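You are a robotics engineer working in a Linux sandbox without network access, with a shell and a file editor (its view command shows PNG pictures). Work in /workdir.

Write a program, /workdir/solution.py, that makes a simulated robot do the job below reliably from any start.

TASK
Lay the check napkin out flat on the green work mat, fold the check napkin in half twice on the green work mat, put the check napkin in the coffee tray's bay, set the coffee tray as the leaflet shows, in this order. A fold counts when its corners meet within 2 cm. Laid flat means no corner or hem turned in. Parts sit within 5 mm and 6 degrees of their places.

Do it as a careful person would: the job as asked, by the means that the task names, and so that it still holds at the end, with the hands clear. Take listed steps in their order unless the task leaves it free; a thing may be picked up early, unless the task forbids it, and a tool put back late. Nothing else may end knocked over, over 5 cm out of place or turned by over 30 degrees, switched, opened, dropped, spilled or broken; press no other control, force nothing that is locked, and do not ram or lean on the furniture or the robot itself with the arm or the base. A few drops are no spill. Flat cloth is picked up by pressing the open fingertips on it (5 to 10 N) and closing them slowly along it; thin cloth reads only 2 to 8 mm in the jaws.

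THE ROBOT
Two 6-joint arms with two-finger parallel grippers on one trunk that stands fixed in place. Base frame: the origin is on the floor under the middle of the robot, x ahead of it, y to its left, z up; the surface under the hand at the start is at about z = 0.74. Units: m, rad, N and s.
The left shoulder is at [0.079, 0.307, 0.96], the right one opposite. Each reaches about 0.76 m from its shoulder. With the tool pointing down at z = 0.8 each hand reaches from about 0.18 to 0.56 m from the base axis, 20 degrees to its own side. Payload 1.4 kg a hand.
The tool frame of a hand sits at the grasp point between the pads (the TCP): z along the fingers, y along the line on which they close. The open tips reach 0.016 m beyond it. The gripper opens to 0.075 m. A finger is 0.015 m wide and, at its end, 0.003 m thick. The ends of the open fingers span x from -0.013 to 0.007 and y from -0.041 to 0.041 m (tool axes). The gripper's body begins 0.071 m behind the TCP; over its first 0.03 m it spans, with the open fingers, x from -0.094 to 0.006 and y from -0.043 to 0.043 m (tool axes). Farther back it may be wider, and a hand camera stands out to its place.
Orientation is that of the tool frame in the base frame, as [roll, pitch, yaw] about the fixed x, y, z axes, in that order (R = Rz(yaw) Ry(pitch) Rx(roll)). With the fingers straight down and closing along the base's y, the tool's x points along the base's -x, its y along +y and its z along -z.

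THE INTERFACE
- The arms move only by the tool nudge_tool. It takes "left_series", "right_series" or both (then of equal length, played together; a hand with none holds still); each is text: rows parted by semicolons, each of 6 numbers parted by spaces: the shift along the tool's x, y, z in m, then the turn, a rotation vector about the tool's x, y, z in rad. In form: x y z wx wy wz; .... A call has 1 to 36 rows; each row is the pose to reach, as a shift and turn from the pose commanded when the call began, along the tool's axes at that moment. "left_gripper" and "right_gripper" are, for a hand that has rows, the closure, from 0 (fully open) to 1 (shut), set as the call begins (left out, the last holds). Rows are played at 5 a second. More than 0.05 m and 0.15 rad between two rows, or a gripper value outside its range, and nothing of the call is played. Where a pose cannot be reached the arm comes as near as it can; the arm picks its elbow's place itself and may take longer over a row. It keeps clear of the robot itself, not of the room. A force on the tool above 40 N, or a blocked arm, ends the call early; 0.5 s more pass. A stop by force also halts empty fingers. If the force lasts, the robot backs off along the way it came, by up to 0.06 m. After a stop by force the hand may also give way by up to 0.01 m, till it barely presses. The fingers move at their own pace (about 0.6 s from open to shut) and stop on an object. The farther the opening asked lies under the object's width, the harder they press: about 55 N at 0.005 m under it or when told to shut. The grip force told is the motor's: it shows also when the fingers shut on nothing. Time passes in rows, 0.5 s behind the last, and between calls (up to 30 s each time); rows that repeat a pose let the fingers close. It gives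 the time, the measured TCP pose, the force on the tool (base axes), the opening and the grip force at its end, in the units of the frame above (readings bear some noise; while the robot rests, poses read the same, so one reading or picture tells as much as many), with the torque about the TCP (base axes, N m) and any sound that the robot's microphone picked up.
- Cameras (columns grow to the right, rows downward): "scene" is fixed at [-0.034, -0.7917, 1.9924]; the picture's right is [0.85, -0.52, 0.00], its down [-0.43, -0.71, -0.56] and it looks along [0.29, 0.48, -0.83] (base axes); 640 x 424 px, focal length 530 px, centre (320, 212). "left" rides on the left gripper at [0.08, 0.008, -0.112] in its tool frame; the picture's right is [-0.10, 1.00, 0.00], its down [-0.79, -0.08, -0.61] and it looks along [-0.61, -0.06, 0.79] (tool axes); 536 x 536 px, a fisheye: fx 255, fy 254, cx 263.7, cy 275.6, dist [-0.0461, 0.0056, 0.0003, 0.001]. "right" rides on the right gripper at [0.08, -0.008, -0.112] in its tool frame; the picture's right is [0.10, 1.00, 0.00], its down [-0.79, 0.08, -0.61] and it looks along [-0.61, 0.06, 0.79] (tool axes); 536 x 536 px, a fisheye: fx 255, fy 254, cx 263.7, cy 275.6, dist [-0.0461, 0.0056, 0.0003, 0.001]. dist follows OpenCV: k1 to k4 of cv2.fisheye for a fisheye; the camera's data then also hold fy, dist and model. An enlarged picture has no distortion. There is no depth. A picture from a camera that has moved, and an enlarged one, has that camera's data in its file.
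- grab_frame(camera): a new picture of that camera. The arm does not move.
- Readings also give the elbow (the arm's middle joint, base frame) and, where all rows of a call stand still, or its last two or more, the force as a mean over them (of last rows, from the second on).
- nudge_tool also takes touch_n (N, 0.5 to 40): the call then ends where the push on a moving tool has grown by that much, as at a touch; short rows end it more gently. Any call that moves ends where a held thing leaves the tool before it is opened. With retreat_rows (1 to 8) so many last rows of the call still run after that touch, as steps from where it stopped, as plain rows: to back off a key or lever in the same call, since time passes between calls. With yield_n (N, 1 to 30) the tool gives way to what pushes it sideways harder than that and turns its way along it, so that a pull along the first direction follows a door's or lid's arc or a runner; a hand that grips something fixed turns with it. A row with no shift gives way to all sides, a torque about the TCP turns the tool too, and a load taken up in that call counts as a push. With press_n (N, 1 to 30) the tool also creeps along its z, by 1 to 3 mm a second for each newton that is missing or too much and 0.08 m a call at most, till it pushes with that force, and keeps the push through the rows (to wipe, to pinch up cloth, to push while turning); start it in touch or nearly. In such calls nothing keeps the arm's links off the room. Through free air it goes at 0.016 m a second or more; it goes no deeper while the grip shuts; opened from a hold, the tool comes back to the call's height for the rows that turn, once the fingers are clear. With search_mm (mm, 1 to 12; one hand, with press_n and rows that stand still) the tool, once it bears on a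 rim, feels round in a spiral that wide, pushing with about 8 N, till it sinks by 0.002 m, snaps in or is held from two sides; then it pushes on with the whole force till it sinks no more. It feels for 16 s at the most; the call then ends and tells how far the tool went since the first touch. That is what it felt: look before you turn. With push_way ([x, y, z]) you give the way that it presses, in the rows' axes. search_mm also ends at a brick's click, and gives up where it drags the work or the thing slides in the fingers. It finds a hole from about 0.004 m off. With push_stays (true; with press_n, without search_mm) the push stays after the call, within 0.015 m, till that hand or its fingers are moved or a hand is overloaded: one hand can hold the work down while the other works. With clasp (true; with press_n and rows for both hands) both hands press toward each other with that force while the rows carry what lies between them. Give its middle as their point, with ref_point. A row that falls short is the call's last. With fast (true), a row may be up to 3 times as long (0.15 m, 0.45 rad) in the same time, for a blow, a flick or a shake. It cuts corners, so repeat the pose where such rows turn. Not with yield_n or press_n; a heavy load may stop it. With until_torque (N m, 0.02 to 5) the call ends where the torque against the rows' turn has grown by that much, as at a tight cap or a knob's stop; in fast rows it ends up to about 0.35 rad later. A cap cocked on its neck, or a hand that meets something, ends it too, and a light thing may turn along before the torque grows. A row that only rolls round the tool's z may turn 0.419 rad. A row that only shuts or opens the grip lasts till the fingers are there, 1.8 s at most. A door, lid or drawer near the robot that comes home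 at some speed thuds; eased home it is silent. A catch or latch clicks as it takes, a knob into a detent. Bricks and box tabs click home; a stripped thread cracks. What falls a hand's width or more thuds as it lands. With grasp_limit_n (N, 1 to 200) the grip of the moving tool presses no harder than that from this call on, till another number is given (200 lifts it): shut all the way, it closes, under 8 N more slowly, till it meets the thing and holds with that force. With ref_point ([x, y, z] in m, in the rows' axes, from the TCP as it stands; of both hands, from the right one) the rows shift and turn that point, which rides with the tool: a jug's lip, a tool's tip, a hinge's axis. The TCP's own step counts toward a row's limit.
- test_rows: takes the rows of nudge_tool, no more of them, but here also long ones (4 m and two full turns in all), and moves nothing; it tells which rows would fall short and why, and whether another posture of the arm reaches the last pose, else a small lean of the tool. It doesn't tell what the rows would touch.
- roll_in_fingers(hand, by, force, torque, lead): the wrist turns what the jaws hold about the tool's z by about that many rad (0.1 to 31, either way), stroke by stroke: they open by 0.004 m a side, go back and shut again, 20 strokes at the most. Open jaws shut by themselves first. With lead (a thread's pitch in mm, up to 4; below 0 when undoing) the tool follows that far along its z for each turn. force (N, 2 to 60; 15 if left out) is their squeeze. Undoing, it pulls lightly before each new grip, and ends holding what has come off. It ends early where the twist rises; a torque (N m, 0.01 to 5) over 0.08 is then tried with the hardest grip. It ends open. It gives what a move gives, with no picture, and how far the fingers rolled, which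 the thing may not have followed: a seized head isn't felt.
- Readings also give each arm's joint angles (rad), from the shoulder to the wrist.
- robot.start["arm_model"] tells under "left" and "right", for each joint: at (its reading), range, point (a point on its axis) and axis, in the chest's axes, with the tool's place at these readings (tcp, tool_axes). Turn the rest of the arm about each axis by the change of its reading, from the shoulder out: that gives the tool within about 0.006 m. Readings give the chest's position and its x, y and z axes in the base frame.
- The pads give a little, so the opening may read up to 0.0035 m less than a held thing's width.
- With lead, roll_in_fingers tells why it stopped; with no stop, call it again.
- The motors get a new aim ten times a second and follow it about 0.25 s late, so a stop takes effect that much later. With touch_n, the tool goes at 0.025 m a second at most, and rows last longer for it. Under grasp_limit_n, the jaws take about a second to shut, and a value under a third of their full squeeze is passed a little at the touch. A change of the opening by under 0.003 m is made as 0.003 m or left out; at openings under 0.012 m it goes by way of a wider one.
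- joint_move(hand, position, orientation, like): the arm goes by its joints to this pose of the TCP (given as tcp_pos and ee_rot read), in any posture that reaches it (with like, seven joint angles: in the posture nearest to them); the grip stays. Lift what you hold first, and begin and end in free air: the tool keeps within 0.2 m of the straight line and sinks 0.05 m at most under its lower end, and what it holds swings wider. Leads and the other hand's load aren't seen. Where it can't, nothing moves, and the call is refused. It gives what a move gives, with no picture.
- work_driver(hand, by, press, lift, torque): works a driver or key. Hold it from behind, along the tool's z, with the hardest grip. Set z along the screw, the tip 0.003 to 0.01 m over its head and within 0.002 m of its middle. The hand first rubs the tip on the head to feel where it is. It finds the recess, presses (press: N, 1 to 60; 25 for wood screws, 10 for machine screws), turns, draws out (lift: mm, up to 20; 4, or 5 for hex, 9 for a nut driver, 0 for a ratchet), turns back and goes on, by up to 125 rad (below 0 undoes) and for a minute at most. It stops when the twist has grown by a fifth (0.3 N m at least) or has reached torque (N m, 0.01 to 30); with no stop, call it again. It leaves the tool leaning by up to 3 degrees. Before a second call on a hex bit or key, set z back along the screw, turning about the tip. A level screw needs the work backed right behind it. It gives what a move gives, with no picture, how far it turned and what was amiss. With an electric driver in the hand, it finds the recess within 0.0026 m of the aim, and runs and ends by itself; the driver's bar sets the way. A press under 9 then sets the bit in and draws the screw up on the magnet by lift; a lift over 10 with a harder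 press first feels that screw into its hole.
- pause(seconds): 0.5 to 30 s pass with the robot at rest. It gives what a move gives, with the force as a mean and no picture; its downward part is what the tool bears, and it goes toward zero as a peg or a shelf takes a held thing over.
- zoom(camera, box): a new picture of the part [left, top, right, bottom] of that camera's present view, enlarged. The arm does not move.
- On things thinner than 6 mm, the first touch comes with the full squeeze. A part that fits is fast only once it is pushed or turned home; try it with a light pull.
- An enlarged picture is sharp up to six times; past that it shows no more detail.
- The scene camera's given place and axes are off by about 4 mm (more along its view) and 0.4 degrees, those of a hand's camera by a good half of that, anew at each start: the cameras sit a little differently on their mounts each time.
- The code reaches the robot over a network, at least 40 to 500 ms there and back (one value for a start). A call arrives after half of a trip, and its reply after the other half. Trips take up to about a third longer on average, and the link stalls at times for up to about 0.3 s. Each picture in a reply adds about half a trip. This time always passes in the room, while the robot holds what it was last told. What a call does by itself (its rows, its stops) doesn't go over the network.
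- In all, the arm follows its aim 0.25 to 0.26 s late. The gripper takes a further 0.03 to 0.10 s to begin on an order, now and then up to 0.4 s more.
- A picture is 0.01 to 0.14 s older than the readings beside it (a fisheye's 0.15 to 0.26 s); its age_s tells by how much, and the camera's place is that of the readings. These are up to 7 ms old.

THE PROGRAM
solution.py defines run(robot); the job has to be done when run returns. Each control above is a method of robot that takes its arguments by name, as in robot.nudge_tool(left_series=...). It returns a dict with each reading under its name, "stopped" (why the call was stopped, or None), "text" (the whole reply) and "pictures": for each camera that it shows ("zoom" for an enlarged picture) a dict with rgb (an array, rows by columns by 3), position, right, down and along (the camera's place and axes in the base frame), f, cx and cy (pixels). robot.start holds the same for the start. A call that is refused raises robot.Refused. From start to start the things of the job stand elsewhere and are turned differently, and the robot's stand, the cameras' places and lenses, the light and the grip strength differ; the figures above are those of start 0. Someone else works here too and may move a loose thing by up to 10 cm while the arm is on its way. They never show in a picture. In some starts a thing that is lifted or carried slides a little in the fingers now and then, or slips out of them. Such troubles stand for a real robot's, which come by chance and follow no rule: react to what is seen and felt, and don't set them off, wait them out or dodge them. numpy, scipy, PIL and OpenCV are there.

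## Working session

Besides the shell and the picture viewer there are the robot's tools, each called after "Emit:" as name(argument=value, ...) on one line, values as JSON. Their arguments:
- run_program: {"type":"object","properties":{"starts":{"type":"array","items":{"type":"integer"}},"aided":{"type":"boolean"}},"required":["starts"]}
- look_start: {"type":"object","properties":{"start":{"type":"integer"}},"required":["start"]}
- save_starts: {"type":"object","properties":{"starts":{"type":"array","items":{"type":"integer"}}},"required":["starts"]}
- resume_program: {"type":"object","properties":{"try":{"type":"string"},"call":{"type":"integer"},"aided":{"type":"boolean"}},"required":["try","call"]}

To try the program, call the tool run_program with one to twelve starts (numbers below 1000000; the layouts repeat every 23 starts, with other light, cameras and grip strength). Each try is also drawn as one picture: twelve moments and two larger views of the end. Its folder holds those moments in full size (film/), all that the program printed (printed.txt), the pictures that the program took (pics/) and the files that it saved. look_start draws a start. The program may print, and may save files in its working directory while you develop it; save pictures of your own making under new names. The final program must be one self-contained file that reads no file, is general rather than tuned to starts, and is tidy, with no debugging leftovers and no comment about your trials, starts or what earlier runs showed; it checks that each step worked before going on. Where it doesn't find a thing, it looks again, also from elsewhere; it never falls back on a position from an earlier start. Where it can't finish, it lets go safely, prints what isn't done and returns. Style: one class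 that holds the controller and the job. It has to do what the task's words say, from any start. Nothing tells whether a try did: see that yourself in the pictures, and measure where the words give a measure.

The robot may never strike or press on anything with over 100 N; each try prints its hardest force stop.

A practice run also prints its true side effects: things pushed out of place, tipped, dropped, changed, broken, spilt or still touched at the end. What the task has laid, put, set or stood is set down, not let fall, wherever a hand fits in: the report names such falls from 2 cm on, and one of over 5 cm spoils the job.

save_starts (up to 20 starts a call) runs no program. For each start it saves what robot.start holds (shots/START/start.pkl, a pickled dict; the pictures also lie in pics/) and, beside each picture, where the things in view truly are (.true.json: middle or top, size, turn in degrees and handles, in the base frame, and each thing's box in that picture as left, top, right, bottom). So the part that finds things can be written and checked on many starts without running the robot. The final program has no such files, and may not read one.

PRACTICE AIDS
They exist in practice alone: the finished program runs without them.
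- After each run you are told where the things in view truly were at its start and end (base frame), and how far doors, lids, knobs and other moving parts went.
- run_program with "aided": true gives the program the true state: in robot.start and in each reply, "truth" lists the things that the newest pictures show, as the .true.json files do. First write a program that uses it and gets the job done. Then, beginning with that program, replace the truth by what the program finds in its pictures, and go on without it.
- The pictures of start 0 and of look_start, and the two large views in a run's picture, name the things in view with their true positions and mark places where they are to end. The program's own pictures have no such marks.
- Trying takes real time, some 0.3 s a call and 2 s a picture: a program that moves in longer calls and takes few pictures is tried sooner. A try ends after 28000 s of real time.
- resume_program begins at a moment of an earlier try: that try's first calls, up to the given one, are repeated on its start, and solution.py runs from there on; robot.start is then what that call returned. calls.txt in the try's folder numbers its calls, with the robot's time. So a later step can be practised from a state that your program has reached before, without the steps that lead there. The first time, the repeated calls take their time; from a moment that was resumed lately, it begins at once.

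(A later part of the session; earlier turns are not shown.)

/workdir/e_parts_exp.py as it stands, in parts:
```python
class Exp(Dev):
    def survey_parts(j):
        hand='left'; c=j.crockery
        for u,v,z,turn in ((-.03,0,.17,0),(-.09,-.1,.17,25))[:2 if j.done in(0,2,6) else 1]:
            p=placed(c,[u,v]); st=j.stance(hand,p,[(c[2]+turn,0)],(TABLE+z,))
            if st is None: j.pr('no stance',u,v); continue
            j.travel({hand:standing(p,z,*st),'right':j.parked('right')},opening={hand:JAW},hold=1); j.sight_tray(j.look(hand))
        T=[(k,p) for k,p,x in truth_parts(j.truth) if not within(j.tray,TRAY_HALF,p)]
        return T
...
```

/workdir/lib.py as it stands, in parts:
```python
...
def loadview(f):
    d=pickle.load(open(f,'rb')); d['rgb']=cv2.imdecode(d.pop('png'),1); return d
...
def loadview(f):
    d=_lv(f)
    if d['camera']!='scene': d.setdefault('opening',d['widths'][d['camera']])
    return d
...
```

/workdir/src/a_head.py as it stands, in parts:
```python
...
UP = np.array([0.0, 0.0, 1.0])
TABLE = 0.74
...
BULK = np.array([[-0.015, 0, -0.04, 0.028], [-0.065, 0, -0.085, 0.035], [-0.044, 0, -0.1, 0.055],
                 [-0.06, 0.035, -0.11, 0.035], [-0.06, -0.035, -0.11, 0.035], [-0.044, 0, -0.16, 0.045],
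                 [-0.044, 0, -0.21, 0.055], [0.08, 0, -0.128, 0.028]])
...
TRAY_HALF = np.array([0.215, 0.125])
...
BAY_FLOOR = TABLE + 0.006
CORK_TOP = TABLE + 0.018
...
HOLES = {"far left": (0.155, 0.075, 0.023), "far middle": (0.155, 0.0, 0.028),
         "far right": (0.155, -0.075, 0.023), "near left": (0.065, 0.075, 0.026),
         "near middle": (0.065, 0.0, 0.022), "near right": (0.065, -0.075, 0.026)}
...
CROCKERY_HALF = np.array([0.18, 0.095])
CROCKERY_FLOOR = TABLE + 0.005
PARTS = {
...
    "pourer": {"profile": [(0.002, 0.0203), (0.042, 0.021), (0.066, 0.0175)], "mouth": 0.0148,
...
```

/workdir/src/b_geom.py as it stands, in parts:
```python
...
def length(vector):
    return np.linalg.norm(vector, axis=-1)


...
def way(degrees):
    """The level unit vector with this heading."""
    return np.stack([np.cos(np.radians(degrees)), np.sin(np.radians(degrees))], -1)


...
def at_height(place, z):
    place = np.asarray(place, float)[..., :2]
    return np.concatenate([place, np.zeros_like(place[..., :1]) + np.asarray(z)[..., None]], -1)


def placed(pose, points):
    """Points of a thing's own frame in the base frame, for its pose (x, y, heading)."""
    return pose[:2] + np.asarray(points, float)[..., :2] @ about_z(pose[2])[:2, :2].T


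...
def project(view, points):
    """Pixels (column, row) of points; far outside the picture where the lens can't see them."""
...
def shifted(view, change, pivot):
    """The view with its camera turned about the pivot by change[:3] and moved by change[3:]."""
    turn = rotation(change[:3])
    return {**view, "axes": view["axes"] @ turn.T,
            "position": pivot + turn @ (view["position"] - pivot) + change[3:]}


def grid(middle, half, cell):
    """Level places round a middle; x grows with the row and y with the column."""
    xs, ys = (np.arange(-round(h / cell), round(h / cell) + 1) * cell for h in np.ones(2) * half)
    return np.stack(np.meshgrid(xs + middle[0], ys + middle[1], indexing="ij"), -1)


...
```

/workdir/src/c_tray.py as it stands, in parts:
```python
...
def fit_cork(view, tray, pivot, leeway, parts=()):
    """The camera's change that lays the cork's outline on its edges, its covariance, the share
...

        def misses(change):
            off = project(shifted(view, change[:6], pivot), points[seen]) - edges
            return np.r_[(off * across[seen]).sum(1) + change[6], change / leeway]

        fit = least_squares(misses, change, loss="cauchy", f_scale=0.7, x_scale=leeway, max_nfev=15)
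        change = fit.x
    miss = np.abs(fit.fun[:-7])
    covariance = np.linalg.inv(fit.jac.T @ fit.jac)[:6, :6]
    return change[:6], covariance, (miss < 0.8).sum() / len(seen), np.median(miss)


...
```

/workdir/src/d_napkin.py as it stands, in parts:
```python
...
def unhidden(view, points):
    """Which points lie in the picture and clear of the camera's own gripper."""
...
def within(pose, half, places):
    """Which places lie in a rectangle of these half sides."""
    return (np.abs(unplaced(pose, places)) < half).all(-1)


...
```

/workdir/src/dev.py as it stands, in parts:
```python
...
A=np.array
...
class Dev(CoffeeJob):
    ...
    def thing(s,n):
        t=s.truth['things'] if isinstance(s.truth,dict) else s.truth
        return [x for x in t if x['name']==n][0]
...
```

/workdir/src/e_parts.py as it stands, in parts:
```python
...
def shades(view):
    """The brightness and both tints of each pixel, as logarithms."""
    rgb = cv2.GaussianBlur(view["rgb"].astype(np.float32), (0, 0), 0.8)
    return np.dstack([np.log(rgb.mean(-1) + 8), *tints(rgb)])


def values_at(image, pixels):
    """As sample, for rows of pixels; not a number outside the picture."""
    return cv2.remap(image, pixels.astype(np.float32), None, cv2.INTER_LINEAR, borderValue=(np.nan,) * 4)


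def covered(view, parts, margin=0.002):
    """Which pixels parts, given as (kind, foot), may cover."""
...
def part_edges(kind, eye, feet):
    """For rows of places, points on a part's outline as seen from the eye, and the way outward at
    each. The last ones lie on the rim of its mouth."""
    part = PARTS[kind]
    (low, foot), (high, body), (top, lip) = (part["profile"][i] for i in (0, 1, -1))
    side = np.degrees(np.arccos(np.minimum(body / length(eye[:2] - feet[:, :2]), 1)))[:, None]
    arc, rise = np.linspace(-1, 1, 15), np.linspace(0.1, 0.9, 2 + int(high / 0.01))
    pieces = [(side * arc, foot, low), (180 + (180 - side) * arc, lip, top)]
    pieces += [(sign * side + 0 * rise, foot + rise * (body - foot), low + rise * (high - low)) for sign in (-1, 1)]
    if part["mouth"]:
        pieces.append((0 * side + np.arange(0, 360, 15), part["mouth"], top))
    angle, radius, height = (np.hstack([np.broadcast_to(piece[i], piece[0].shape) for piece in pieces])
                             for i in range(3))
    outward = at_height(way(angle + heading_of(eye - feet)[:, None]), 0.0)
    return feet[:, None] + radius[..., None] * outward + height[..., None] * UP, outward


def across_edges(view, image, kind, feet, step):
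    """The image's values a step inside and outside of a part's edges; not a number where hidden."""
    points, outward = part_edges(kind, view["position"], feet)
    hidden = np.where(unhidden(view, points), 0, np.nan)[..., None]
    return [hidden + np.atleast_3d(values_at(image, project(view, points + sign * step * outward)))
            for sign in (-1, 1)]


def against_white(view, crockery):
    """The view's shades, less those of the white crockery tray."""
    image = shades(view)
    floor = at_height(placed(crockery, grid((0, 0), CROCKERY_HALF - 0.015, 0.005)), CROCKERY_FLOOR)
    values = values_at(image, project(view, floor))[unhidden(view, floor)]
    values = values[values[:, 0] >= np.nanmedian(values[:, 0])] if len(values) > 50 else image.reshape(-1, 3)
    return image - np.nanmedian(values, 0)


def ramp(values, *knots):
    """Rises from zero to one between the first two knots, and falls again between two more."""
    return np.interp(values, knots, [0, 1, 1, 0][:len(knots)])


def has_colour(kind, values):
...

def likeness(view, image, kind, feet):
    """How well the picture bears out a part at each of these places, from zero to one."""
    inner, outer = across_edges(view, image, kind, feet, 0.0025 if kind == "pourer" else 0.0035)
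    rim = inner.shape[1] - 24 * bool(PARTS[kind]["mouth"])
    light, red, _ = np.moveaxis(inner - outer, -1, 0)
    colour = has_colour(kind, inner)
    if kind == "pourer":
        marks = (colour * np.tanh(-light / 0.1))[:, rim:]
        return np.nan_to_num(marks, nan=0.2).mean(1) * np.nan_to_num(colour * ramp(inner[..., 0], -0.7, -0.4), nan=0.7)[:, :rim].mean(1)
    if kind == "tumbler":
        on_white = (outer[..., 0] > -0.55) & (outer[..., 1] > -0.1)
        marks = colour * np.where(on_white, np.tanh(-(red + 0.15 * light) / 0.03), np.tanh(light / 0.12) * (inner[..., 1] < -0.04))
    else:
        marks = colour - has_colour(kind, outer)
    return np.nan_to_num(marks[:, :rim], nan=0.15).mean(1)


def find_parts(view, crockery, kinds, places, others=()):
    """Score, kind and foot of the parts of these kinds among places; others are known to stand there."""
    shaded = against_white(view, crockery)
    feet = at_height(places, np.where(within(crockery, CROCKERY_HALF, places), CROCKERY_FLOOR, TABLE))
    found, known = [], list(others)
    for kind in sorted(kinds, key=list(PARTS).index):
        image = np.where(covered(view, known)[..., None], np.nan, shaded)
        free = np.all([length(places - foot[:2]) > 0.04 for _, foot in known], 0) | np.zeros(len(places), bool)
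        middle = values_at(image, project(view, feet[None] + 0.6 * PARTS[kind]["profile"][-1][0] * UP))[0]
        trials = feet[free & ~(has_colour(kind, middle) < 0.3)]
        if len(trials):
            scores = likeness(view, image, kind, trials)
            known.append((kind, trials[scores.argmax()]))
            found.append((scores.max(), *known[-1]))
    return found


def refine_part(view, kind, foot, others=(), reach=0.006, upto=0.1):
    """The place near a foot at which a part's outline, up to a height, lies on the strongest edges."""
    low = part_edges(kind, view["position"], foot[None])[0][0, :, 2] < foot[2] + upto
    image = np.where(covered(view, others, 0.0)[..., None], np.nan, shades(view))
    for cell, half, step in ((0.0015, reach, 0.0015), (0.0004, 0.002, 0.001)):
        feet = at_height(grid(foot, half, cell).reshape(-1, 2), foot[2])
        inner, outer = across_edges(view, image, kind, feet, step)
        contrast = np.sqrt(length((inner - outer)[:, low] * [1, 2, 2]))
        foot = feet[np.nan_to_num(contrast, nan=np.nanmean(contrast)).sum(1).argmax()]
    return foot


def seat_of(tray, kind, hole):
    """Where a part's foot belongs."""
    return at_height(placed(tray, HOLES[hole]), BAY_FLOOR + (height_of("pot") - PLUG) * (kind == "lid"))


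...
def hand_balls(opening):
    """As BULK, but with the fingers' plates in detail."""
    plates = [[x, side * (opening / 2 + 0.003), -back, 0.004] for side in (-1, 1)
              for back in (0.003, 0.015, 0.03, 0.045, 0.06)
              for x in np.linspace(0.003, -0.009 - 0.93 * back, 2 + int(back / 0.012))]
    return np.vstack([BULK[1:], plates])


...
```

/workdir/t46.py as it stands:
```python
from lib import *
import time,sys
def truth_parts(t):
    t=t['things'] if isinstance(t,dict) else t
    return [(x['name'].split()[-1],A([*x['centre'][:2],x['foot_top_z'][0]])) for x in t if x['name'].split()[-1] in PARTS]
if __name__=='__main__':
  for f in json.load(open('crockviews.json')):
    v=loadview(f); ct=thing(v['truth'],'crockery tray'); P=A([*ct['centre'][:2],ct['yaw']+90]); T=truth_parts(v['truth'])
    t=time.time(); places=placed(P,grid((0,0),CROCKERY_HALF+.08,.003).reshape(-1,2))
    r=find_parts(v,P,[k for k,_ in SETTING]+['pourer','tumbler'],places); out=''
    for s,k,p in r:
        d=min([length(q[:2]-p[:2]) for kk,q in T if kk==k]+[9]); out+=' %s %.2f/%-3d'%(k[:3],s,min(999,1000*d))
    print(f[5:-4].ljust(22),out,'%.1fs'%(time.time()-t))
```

View /workdir/v/a.png

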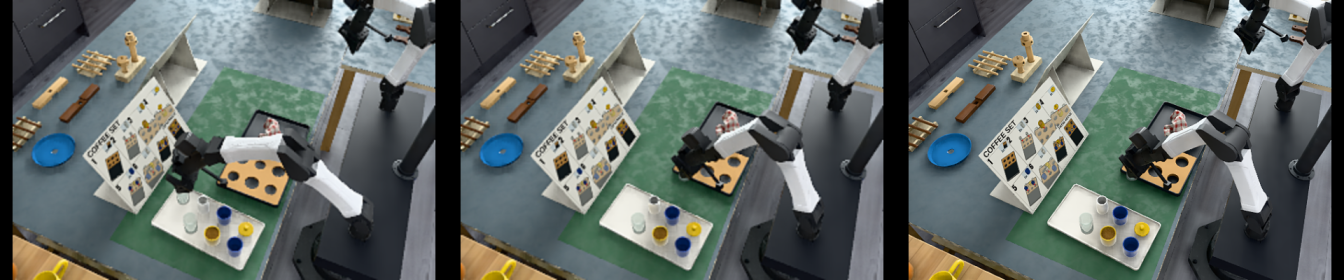

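```bash
cd /workdir && python3 - <<'E'
s=open('src/c_tray.py').read()
s=s.replace("np.linalg.inv(fit.jac.T @ fit.jac)[:6, :6]","np.linalg.inv(fit.jac.T @ fit.jac + np.diag(0.1 / leeway ** 2))[:6, :6]")
open('src/c_tray.py','w').write(s)
s=open('src/e_parts.py').read()
a=s.index("def refine_part"); b=s.index("def seat_of")
s=s[:a]+'''def refine_part(view, kind, foot, masked):
    """The place near a foot at which a part's outline lies on the strongest edges, outside a mask."""
    image = np.where(masked[..., None], np.nan, shades(view))
    for cell, half, step in ((0.001, 0.007, 0.001), (0.0004, 0.0016, 0.0007)):
        feet = at_height(grid(foot, half, cell).reshape(-1, 2), foot[2])
        inner, outer = across_edges(view, image, kind, feet, step)
        contrast = np.sqrt(length((inner - outer) * [1, 2, 2]))
        foot = feet[np.nan_to_num(contrast, nan=np.nanmean(contrast)).sum(1).argmax()]
    return foot


def hole_edges(view, tray):
    """Which pixels lie on the edges of the cork's holes."""
    mask = np.zeros(view["rgb"].shape[:2], np.uint8)
    for (*middle, radius), z in product(HOLES.values(), (BAY_FLOOR, CORK_TOP)):
        pixels = project(view, at_height(placed(tray, middle + radius * way(np.arange(0, 360, 10))), z))
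        if np.abs(pixels).max() < 2000:
            cv2.polylines(mask, [np.rint(pixels).astype(np.int32)], True, 1, 2)
    return mask > 0


'''+s[b:]
s=s.replace("return np.vstack([BULK[1:], plates])","return np.vstack([BULK[1:], plates, [[x, 0, -0.13, 0.033] for x in (0.02, 0.05, 0.08)]])")
open('src/e_parts.py','w').write(s)
E
cat > t51.py <<'E'
from t46 import *
for a in sys.argv[1:]:
  for f in sorted(glob.glob('runs/'+a+'/view*.pkl')):
    v=loadview(f)
    if v['by']!='sight_seat': continue
    tip,axes=v['hand']; T=truth_parts(v['truth']); kind,p=min(T,key=lambda t:length(t[1][:2]-tip[:2]))
    if p[2]>.76: continue
    k=thing(v['truth'],'coffee tray'); tray=A([*k['centre'][:2],k['yaw']+90])
    ch,_,share,miss=fit_cork(v,tray,tip,A([.012,.012,.03,.008,.008,.004]),T); v=shifted(v,ch,tip); seat=seat_of(tray,kind,'far right')
    q=refine_part(v,kind,at_height(p,CORK_TOP),hole_edges(v,tray)); print(f[5:],(1000*(p-seat)).round(1),(1000*(q-p)).round(1))
E
python3 t51.py 092_start3 092_start6
```

```text
092_start3/view017.pkl [ 3. -2. 11.] [-1.   0.4  1. ]
092_start3/view018.pkl [ 6. -3. 11.] [-0.4 -0.4  1. ]
092_start3/view019.pkl [ 8. -5. 11.] [-0.6  0.4  1. ]
092_start3/view020.pkl [11. -8. 12.] [-0.4  1.   0. ]
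092_start3/view021.pkl [ 13. -10.  12.] [-1.  1.  0.]
092_start6/view017.pkl [ 4. -2. 11.] [0.  0.6 1. ]
092_start6/view018.pkl [10. -5. 12.] [-0.6  0.4  0. ]
092_start6/view019.pkl [ 15. -11.  12.] [0.  1.4 0. ]
092_start6/view020.pkl [ 22. -14.  12.] [-1.   0.4  0. ]
092_start6/view021.pkl [ 24. -16.  12.] [-2.2  1.4  0. ]
```

```bash
cd /workdir && python3 - <<'E'
s=open('src/e_parts.py').read()
a=s.index("def likeness"); b=s.index("def refine_part")
s=s[:a]+'''def likeness(view, image, kind, feet):
    """How well a picture bears out a part at each of these places; at most one."""
    inner, outer = across_edges(view, image, kind, feet, 0.0025 if kind == "pourer" else 0.0035)
    rim = inner.shape[1] - MOUTH_POINTS * bool(PARTS[kind]["mouth"])
    light, red, _ = np.moveaxis(inner - outer, -1, 0)
    colour = has_colour(kind, inner)
    if kind == "pourer":        # white on white, it is told by its dark mouth
        mouth = np.nan_to_num(colour * np.tanh(-light / 0.12), nan=0.3)[:, rim:].reshape(len(feet), 4, -1).mean(2)
        body = np.nan_to_num(colour * ramp(inner[..., 0], -0.7, -0.4), nan=0.8)[:, :rim].mean(1)
        return body * np.sort(mouth)[:, :2].mean(1)
    if kind == "tumbler":       # glass makes white greener and the mat lighter
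        on_white = (outer[..., 0] > -0.55) & (outer[..., 1] > -0.1)
        marks = colour * np.where(on_white, np.tanh(-(red + 0.15 * light) / 0.03),
                                  np.tanh(light / 0.12) * (inner[..., 1] < -0.04))
    else:
        marks = colour - has_colour(kind, outer)
    return np.nan_to_num(marks[:, :rim], nan=0.3).mean(1)


def find_parts(views, crockery, kinds, places, allowed, others=()):
    """Score, kind and foot of the best matches for these kinds of parts on a grid of places, where
    that is allowed. The views must agree; others are known to stand there."""
    images = [against_white(view, crockery) for view in views]
    feet = at_height(places, np.where(within(crockery, CROCKERY_HALF, places), CROCKERY_FLOOR, TABLE))
    found, known = [], list(others)
    for kind in filter(kinds.count, PARTS):
        masked = [np.where(covered(view, known)[..., None], np.nan, image) for view, image in zip(views, images)]
        middles = feet + 0.6 * PARTS[kind]["profile"][-1][0] * UP
        hints = np.array([np.where(unhidden(view, middles), has_colour(kind, values_at(image, project(view, middles))), np.nan)
                          for view, image in zip(views, masked)])
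        trials = allowed & (hints > 0.3).any(0)
        if not trials.any():
            continue
        scores = np.zeros((len(views), *trials.shape), np.float32)
        scores[:, trials] = [likeness(view, image, kind, feet[trials]) for view, image in zip(views, masked)]
        score = 0.1 * scores.mean(0) + 0.9 * np.mean([cv2.dilate(each, np.ones((3, 3))) for each in scores], 0)
        for _ in range(kinds.count(kind)):
            for _, foot in known:
                score[length(places - foot[:2]) < 0.04] = -1
            known.append((kind, feet.reshape(-1, 3)[score.argmax()]))
            found.append((score.max(), *known[-1]))
    return found


'''+s[b:]
s=s.replace("np.arange(0, 360, 15), part[\"mouth\"]","np.arange(MOUTH_POINTS) * 360 / MOUTH_POINTS, part[\"mouth\"]")
open('src/e_parts.py','w').write(s)
s=open('src/a_head.py').read()
a=s.index('    "pot": {'); b=s.index('    "lid": {'); c=s.index('    "tumbler": {')
s=s[:a]+s[b:c]+s[a:b]+s[c:]
s=s.replace("KNOB = ","MOUTH_POINTS = 24\nKNOB = ")
open('src/a_head.py','w').write(s)
E
cat > t52.py <<'E'
from t46 import *
def groups(pat):
  for d in sorted(glob.glob('runs/'+pat+'*')):
    g=[]
    for f in sorted(glob.glob(d+'/view*.pkl')):
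        v=loadview(f)
        if v['by']in('survey_parts',) and v['camera']=='left': v['f_']=f; g.append(v)
        elif g: yield g; g=[]
    if g: yield g
if __name__=='__main__':
 for pat in sys.argv[1:]:
  for g in groups(pat):
    v=g[0]; ct=thing(v['truth'],'crockery tray'); P=A([*ct['centre'][:2],ct['yaw']+90]); k=thing(v['truth'],'coffee tray'); tray=A([*k['centre'][:2],k['yaw']+90])
    T=truth_parts(v['truth']); S=[t for t in T if within(tray,TRAY_HALF,t[1])]; T=[t for t in T if not within(tray,TRAY_HALF,t[1])]
    t=time.time(); places=placed(P,grid((-.03,0),CROCKERY_HALF+[.04,.09],.003)); ok=~within(tray,TRAY_HALF+.015,places)
    r=find_parts(g[:2],P,[k for k,_ in T]+['pourer','tumbler'],places,ok,S); out=''
    for s,k,p in r:
        d=min([length(q[:2]-p[:2]) for kk,q in T if kk==k]+[9]); out+=' %s %.2f/%-3d'%(k[:3],s,min(999,1000*d))
    print(v['f_'][5:-4].replace('_start','_').replace('view',''),len(g),out,'%.1fs'%(time.time()-t))
E
python3 t52.py 091 092
```

```text
091_6/013 4  bea 0.91/2   bea 0.85/1   lid 0.99/2   pot 0.62/4   tum 0.55/3   tum 0.48/6   tum 0.33/61  pou 0.86/2   pou 0.34/108 1.4s
091_6/020 1  bea 0.90/2   bea 0.19/72  lid 0.96/2   pot 0.71/2   tum 0.51/2   tum 0.42/237 pou 0.45/78  pou 0.32/174 0.4s
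092_10/013 2  bea 0.91/3   bea 0.87/2   lid 0.95/2   pot 0.64/0   tum 0.74/0   tum 0.70/1   tum 0.41/76  pou 0.33/118 pou 0.30/182 1.6s
092_17/013 2  bea 0.83/2   bea 0.79/1   lid 0.99/2   pot 0.61/3   tum 0.59/1   tum 0.56/0   tum 0.36/255 pou 0.48/56  pou 0.40/3   1.5s
092_17/018 1  bea 0.81/2   bea 0.66/4   lid 1.00/2   pot 0.71/5   tum 0.70/0   tum 0.40/181 pou 0.63/54  pou 0.58/3   0.6s
092_17/022 2  bea 0.84/2   bea 0.71/4   lid 0.98/2   pot 0.58/3   tum 0.36/999 pou 0.63/1   pou 0.41/60  1.7s
092_17/027 1  bea 0.80/2   bea 0.63/3   lid 1.00/2   tum 0.39/999 pou 0.68/54  pou 0.54/3   0.6s
092_17/031 1  bea 0.93/2   bea 0.71/1   tum 0.43/999 pou 0.63/54  pou 0.59/3   0.6s
092_17/035 1  bea 0.89/2   tum 0.37/999 pou 0.69/53  pou 0.27/19  0.5s
092_17/039 2  tum 0.32/999 pou 0.40/60  pou 0.28/23  1.7s
092_3/013 2  bea 0.93/4   bea 0.77/1   lid 0.98/2   pot 0.71/3   tum 0.63/5   tum 0.60/1   tum 0.49/174 pou 0.66/4   pou 0.37/56  1.7s
092_6/013 2  bea 0.89/2   bea 0.81/1   lid 1.00/2   pot 0.67/4   tum 0.56/3   tum 0.52/5   tum 0.37/38  pou 0.35/108 pou 0.32/173 1.4s
```

```bash
cd /workdir; ls; wc -l src/*; cat src/a_head.py src/b_geom.py
```

```text
__pycache__
big.py
cal.pkl
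core0.py
core1.py
crockviews.json
cz.py
e.py
e10.py
e11.py
e2.py
e3.py
e4.py
e5.py
e6.py
e7.py
e8.py
e9.py
e_parts_exp.py
edges.json
ex.py
ex2.py
ex3.py
ex4.py
kin.py
lib.py
log.txt
lr.sh
mk.sh
mont.py
pics
res.sh
runs
seq.py
shots
show.py
snaps.py
solution.py
src
src_bak1
src_bak2
src_bak3
src_bak4
src_bak5
src_bak6
start0
t1.py
t10.py
t11.py
t12.py
t13.py
t14.py
t15.py
t16.py
t17.py
t18.py
t19.py
t2.py
t20.py
t21.py
t22.py
t23.py
t24.py
t25.py
t26.py
t27.py
t28.py
t3.py
t4.py
t40.py
t41.py
t42.py
t43.py
t44.py
t45.py
t46.py
t47.py
t48.py
t49.py
t5.py
t50.py
t51.py
t52.py
t6.py
t7.py
t8.py
t9.py
tops.py
v
vis.py
vs.py
   74 src/a_head.py
  197 src/b_geom.py
   94 src/c_tray.py
  198 src/d_napkin.py
  100 src/dev.py
  177 src/e_parts.py
  413 src/k_motion.py
  390 src/l_cloth.py
  140 src/m_parts.py
 1783 total
"""Lay a napkin flat, fold it twice, put it in the coffee tray's bay and set the tray.

Lengths are in metres. Headings and leans given as plain numbers are in degrees. A hand's pose
is (place of the fingertips, tool axes), both in the base frame and corrected by the calibration.
"""
from itertools import permutations, product

import cv2
import numpy as np
from scipy.ndimage import binary_fill_holes, map_coordinates
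from scipy.optimize import least_squares
from scipy.spatial.transform import Rotation

HANDS = ("left", "right")
SIDE = {"left": 1, "right": -1}
UP = np.array([0.0, 0.0, 1.0])
TABLE = 0.74
CLEAR = TABLE + 0.115           # fingertips at this height pass over everything on the mat
MAT_DEPTH = 0.51

# The arms.
TIP = 0.016                     # from the TCP to the fingertips
JAW = 0.075
JOINTS = [0, 1, 3, 4, 5, 6]     # the readings also list a joint that never moves
STIFFNESS = np.array([80.0, 80.0, 80.0, 10.0, 10.0, 10.0])
FRICTION_LAG = np.array([0.004, 0.013, 0.010, 0.008, 0.005, 0.007])
# Balls (x, y, z, radius) that cover a hand, from the fingertips and in the tool's axes.
BULK = np.array([[-0.015, 0, -0.04, 0.028], [-0.065, 0, -0.085, 0.035], [-0.044, 0, -0.1, 0.055],
                 [-0.06, 0.035, -0.11, 0.035], [-0.06, -0.035, -0.11, 0.035], [-0.044, 0, -0.16, 0.045],
                 [-0.044, 0, -0.21, 0.055], [0.08, 0, -0.128, 0.028]])
TRUNK = 0.172                   # the hands keep ahead of this x
# How far off an arm may be: its joints, its fingertips at the home pose, its camera's mount.
ARM_SPREAD = np.array([0.008, 0.012, 0.016, 0.05, 0.025, 0.04] + [0.003] * 6)

# The coffee tray, in its own frame: x from its middle toward the cork insert.
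TRAY_HALF = np.array([0.215, 0.125])
BAY = -0.095
BAY_FLOOR = TABLE + 0.006
CORK_TOP = TABLE + 0.018
RIM = np.array([0.2115, 0.1215])   # from the middle to the rim's crest
CORK_SPAN = (0.020, 0.208, 0.118)
HOLES = {"far left": (0.155, 0.075, 0.023), "far middle": (0.155, 0.0, 0.028),
         "far right": (0.155, -0.075, 0.023), "near left": (0.065, 0.075, 0.026),
         "near middle": (0.065, 0.0, 0.022), "near right": (0.065, -0.075, 0.026)}

# The crockery. A part's profile lists (height, radius) from its foot to its top. The pads
# take it at the height of its grip, where it has its width.
CROCKERY_HALF = np.array([0.18, 0.095])
CROCKERY_FLOOR = TABLE + 0.005
PARTS = {
    "beaker": {"profile": [(0.002, 0.0242), (0.052, 0.0255)], "mouth": 0.0228, "grip": 0.038, "width": 0.05},
    "lid": {"profile": [(0.005, 0.0265), (0.01, 0.0268)], "mouth": 0, "grip": 0.023, "width": 0.015},
    "pot": {"profile": [(0.002, 0.0262), (0.05, 0.027)], "mouth": 0.0243, "grip": 0.037, "width": 0.054},
    "tumbler": {"profile": [(0.002, 0.0208), (0.075, 0.0225)], "mouth": 0, "grip": 0.045, "width": 0.044},
    "pourer": {"profile": [(0.002, 0.0203), (0.042, 0.021), (0.066, 0.0175)], "mouth": 0.0148,
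               "grip": 0.036, "width": 0.042},
}
MOUTH_POINTS = 24
KNOB = 0.028                    # the lid's height with its knob
PLUG = 0.006                    # how far the lid sinks into the pot
TAKE_GAP = 0.02                 # how much wider than a part the jaws are as they come down on it
SET_GAP = 0.011                 # and as they leave it
GRIP_FORCE = 35
# The leaflet's steps.
SETTING = [("tumbler", "far right"), ("tumbler", "far left"), ("pot", "far middle"), ("lid", "far middle"),
           ("beaker", "near right"), ("beaker", "near left"), ("pourer", "near middle")]

NAPKIN = 0.328
CHECK = 0.0296                  # the period of its pattern
PINCH = 0.04                    # the jaws' opening that takes up one layer
STUB = 0.04                     # from a corner to a pinch on its hem; nearer, the corner curls
SCOOP = 0.054                   # the jaws' opening that takes all layers at an edge
PLEAT = 0.049                   # how much of the cloth they gather there
CELL = 0.002                    # of the maps in which it is measured

# ---------------------------------------------------------------- geometry

def rotation(vector):
    return Rotation.from_rotvec(vector).as_matrix()


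def rotation_vector(matrix):
    return Rotation.from_matrix(matrix).as_rotvec()


def about_z(degrees):
    return rotation(np.multiply.outer(np.radians(degrees), UP))


def length(vector):
    return np.linalg.norm(vector, axis=-1)


def unit(vector):
    return vector / (length(vector)[..., None] + 1e-12)


def way(degrees):
    """The level unit vector with this heading."""
    return np.stack([np.cos(np.radians(degrees)), np.sin(np.radians(degrees))], -1)


def heading_of(vector):
    return np.degrees(np.arctan2(vector[..., 1], vector[..., 0]))


def wrap(degrees):
    return (degrees + 180) % 360 - 180


def at_height(place, z):
    place = np.asarray(place, float)[..., :2]
    return np.concatenate([place, np.zeros_like(place[..., :1]) + np.asarray(z)[..., None]], -1)


def placed(pose, points):
    """Points of a thing's own frame in the base frame, for its pose (x, y, heading)."""
    return pose[:2] + np.asarray(points, float)[..., :2] @ about_z(pose[2])[:2, :2].T


def unplaced(pose, points):
    """Points of the base frame in a thing's own frame."""
    return (np.asarray(points, float)[..., :2] - pose[:2]) @ about_z(pose[2])[:2, :2]


def pointing(heading, lean=0.0, tilt=0.0):
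    """Tool axes: fingers down and closing across the heading; the tips lean ahead and tilt left."""
    return (about_z(heading) @ rotation([np.radians(tilt), 0, 0]) @ rotation([0, -np.radians(lean), 0])
            @ np.diag([-1.0, 1.0, -1.0]))


def standing(place, z, heading, lean=0.0, tilt=0.0):
    """The pose in which the lowest edge of the fingertips stands z above the table at a place."""
    axes = pointing(heading, lean, tilt)
    return at_height(place, TABLE + z) - 0.005 * min(1, lean / 10) * axes[:, 0], axes


def forward(arm, joints):
    """TCP, tool axes, joint points and joint axes as the motors read them, for rows of angles."""
    turn = np.tile(np.eye(3), (len(joints), 1, 1))
    shift = np.zeros((len(joints), 3))
    points, axes = [], []
    for axis, point, angle in zip(arm["axis"], arm["point"], (joints - arm["at"]).T):
        points.append(turn @ point + shift)
        axes.append(turn @ axis)
        step = rotation(angle[:, None] * axis)
        shift = shift + np.einsum("nij,nj->ni", turn, point - step @ point)
        turn = turn @ step
    return turn @ arm["tcp"] + shift, turn @ arm["axes"], np.stack(points, 1), np.stack(axes, 1)


def true_pose(arm, joints, error):
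    """Fingertips, tool axes and Jacobian, given the joints' offsets and the arm's shift."""
    tcp, axes, points, joint_axes = forward(arm, joints + error[:6])
    tip = tcp + TIP * axes[:, :, 2]
    return tip + error[6:9], axes, np.concatenate([np.cross(joint_axes, tip[:, None] - points), joint_axes], 2)


def inverse(arm, tips, axes):
    """Joint angles for rows of poses, and which of them the arm reaches with room to spare."""
    tips, axes = np.reshape(tips, (-1, 3)), np.reshape(axes, (-1, 3, 3))
    bearing = heading_of(tips - arm["point"][0])
    joints = np.tile([0, 0.5, 1.5, 0.8, 1.57, 0], (len(tips), 1))
    joints[:, 0] = np.radians(bearing) * arm["axis"][0, 2]
    roll = np.radians(wrap(heading_of(axes[:, :, 1]) - 90 - bearing))
    joints[:, 5] = -np.clip(roll, -2, 2) * np.sign(arm["axis"][5] @ arm["axes"][:, 2])
    weight = np.array([1, 1, 1, 0.2, 0.2, 0.2])
    for _ in range(14):
        tip, now, jacobian = true_pose(arm, joints, arm["error"])
        miss = np.c_[tips - tip, rotation_vector(axes @ now.transpose(0, 2, 1))] * weight
        if length(miss).max() < 3e-5:
            break
        jacobian = jacobian * weight
        normal = jacobian @ jacobian.transpose(0, 2, 1) + 1e-5 * np.eye(6)
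        step = np.linalg.solve(normal, jacobian @ miss[..., None])[..., 0]
        step *= np.minimum(1, 0.5 / (np.abs(step).max(1, keepdims=True) + 1e-9))
        joints = np.clip(joints + step, arm["low"], arm["high"])
    return joints, length(miss) < 4e-4


def leaning_inverse(arm, tips, axes):
    """As inverse, but the tool leans away from the shoulder as far as each pose needs."""
    joints, reached = inverse(arm, tips, axes)
    short = np.flatnonzero(~reached)
    if len(short):
        angles = np.radians(np.arange(3, 76, 3))
        across = unit(np.cross(tips[short] - arm["point"][0], UP))
        leans = rotation((across[:, None] * angles[:, None]).reshape(-1, 3))
        found, good = inverse(arm, np.repeat(tips[short], len(angles), 0),
                              leans @ np.repeat(axes[short], len(angles), 0))
        good = good.reshape(len(short), -1)
        joints[short] = found.reshape(len(short), -1, 6)[np.arange(len(short)), good.argmax(1)]
        reached[short] = good.any(1)
    return joints, reached


# ---------------------------------------------------------------- pictures

def project(view, points):
    """Pixels (column, row) of points; far outside the picture where the lens can't see them."""
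    local = (np.asarray(points, float) - view["position"]) @ view["axes"].T
    radius = np.hypot(local[..., 0], local[..., 1]) + 1e-12
    angle = np.arctan2(radius, local[..., 2])
    if "dist" in view:
        spread = angle * np.polyval(np.r_[view["dist"][::-1], 1], angle ** 2)
        spread = np.where(spread < 0.98 * len(view["rgb"]) / 2 / view["f"], spread, 50)
    else:
        spread = np.tan(np.minimum(angle, 1.5))
    focal = np.array([view["f"], view.get("fy", view["f"])])
    return local[..., :2] * (spread / radius)[..., None] * focal + [view["cx"], view["cy"]]


def sample(image, pixels):
    return map_coordinates(image, np.moveaxis(pixels, -1, 0)[::-1], order=1)


def shifted(view, change, pivot):
    """The view with its camera turned about the pivot by change[:3] and moved by change[3:]."""
    turn = rotation(change[:3])
    return {**view, "axes": view["axes"] @ turn.T,
            "position": pivot + turn @ (view["position"] - pivot) + change[3:]}


def grid(middle, half, cell):
    """Level places round a middle; x grows with the row and y with the column."""
    xs, ys = (np.arange(-round(h / cell), round(h / cell) + 1) * cell for h in np.ones(2) * half)
    return np.stack(np.meshgrid(xs + middle[0], ys + middle[1], indexing="ij"), -1)


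def from_above(view, places, z):
    """The colours that the view shows at a grid of places on one level; black where unseen."""
    pixels = project(view, at_height(places, z)).astype(np.float32)
    return cv2.remap(view["rgb"], pixels, None, cv2.INTER_LINEAR).astype(np.float32)


def tints(rgb):
    """Red and blue against green, as logarithms: they change little with the light's strength."""
    logs = np.log(rgb.astype(np.float32) + 8)
    return logs[..., 0] - logs[..., 1], logs[..., 2] - logs[..., 1]


def best_match(image, places, pattern, half, headings, margin):
    """Score and pose (x, y, heading) at which a pattern, a function of own places, fits best."""
    cell = places[1, 0, 0] - places[0, 0, 0]
    inside = ((places > places[0, 0] + margin) & (places < places[-1, -1] - margin)).all(-1)
    own = grid((0, 0), half, cell)
    best = (-1.0, None)
    for heading in headings:
        value = pattern(own @ about_z(heading)[:2, :2])
        known = ~np.isnan(value)
        value = np.where(known, value - np.nanmean(value), 0).astype(np.float32)
        mask = known.astype(np.float32)
        total, squares, overlap = (cv2.filter2D(a, -1, b, borderType=cv2.BORDER_CONSTANT) for a, b
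                                   in ((image, mask), (image ** 2, mask), (image, value)))
        spread = np.maximum(squares - total ** 2 / mask.sum(), 0.01 * mask.sum() * image.var())
        score = inside * overlap / np.sqrt(spread * (value ** 2).sum() + 1e-9)
        peak = np.unravel_index(score.argmax(), score.shape)
        if score[peak] > best[0]:
            best = (score[peak], np.r_[places[peak], heading])
    return best


def edge_profiles(image, view, points, outward, reach):
    """Each outline point's pixel, the picture's direction across it, and the values that way."""
    pixels = project(view, points)
    along = project(view, points + 1e-3 * np.cross(outward, UP)) - pixels
    across = unit(along[:, ::-1] * [1, -1])
    across *= np.sign(((project(view, points + 1e-3 * outward) - pixels) * across).sum(1))[:, None]
    offsets = np.arange(-reach, reach + 0.01, 0.25)
    return pixels, across, offsets, sample(image, pixels[:, None] + offsets[:, None] * across[:, None])
```

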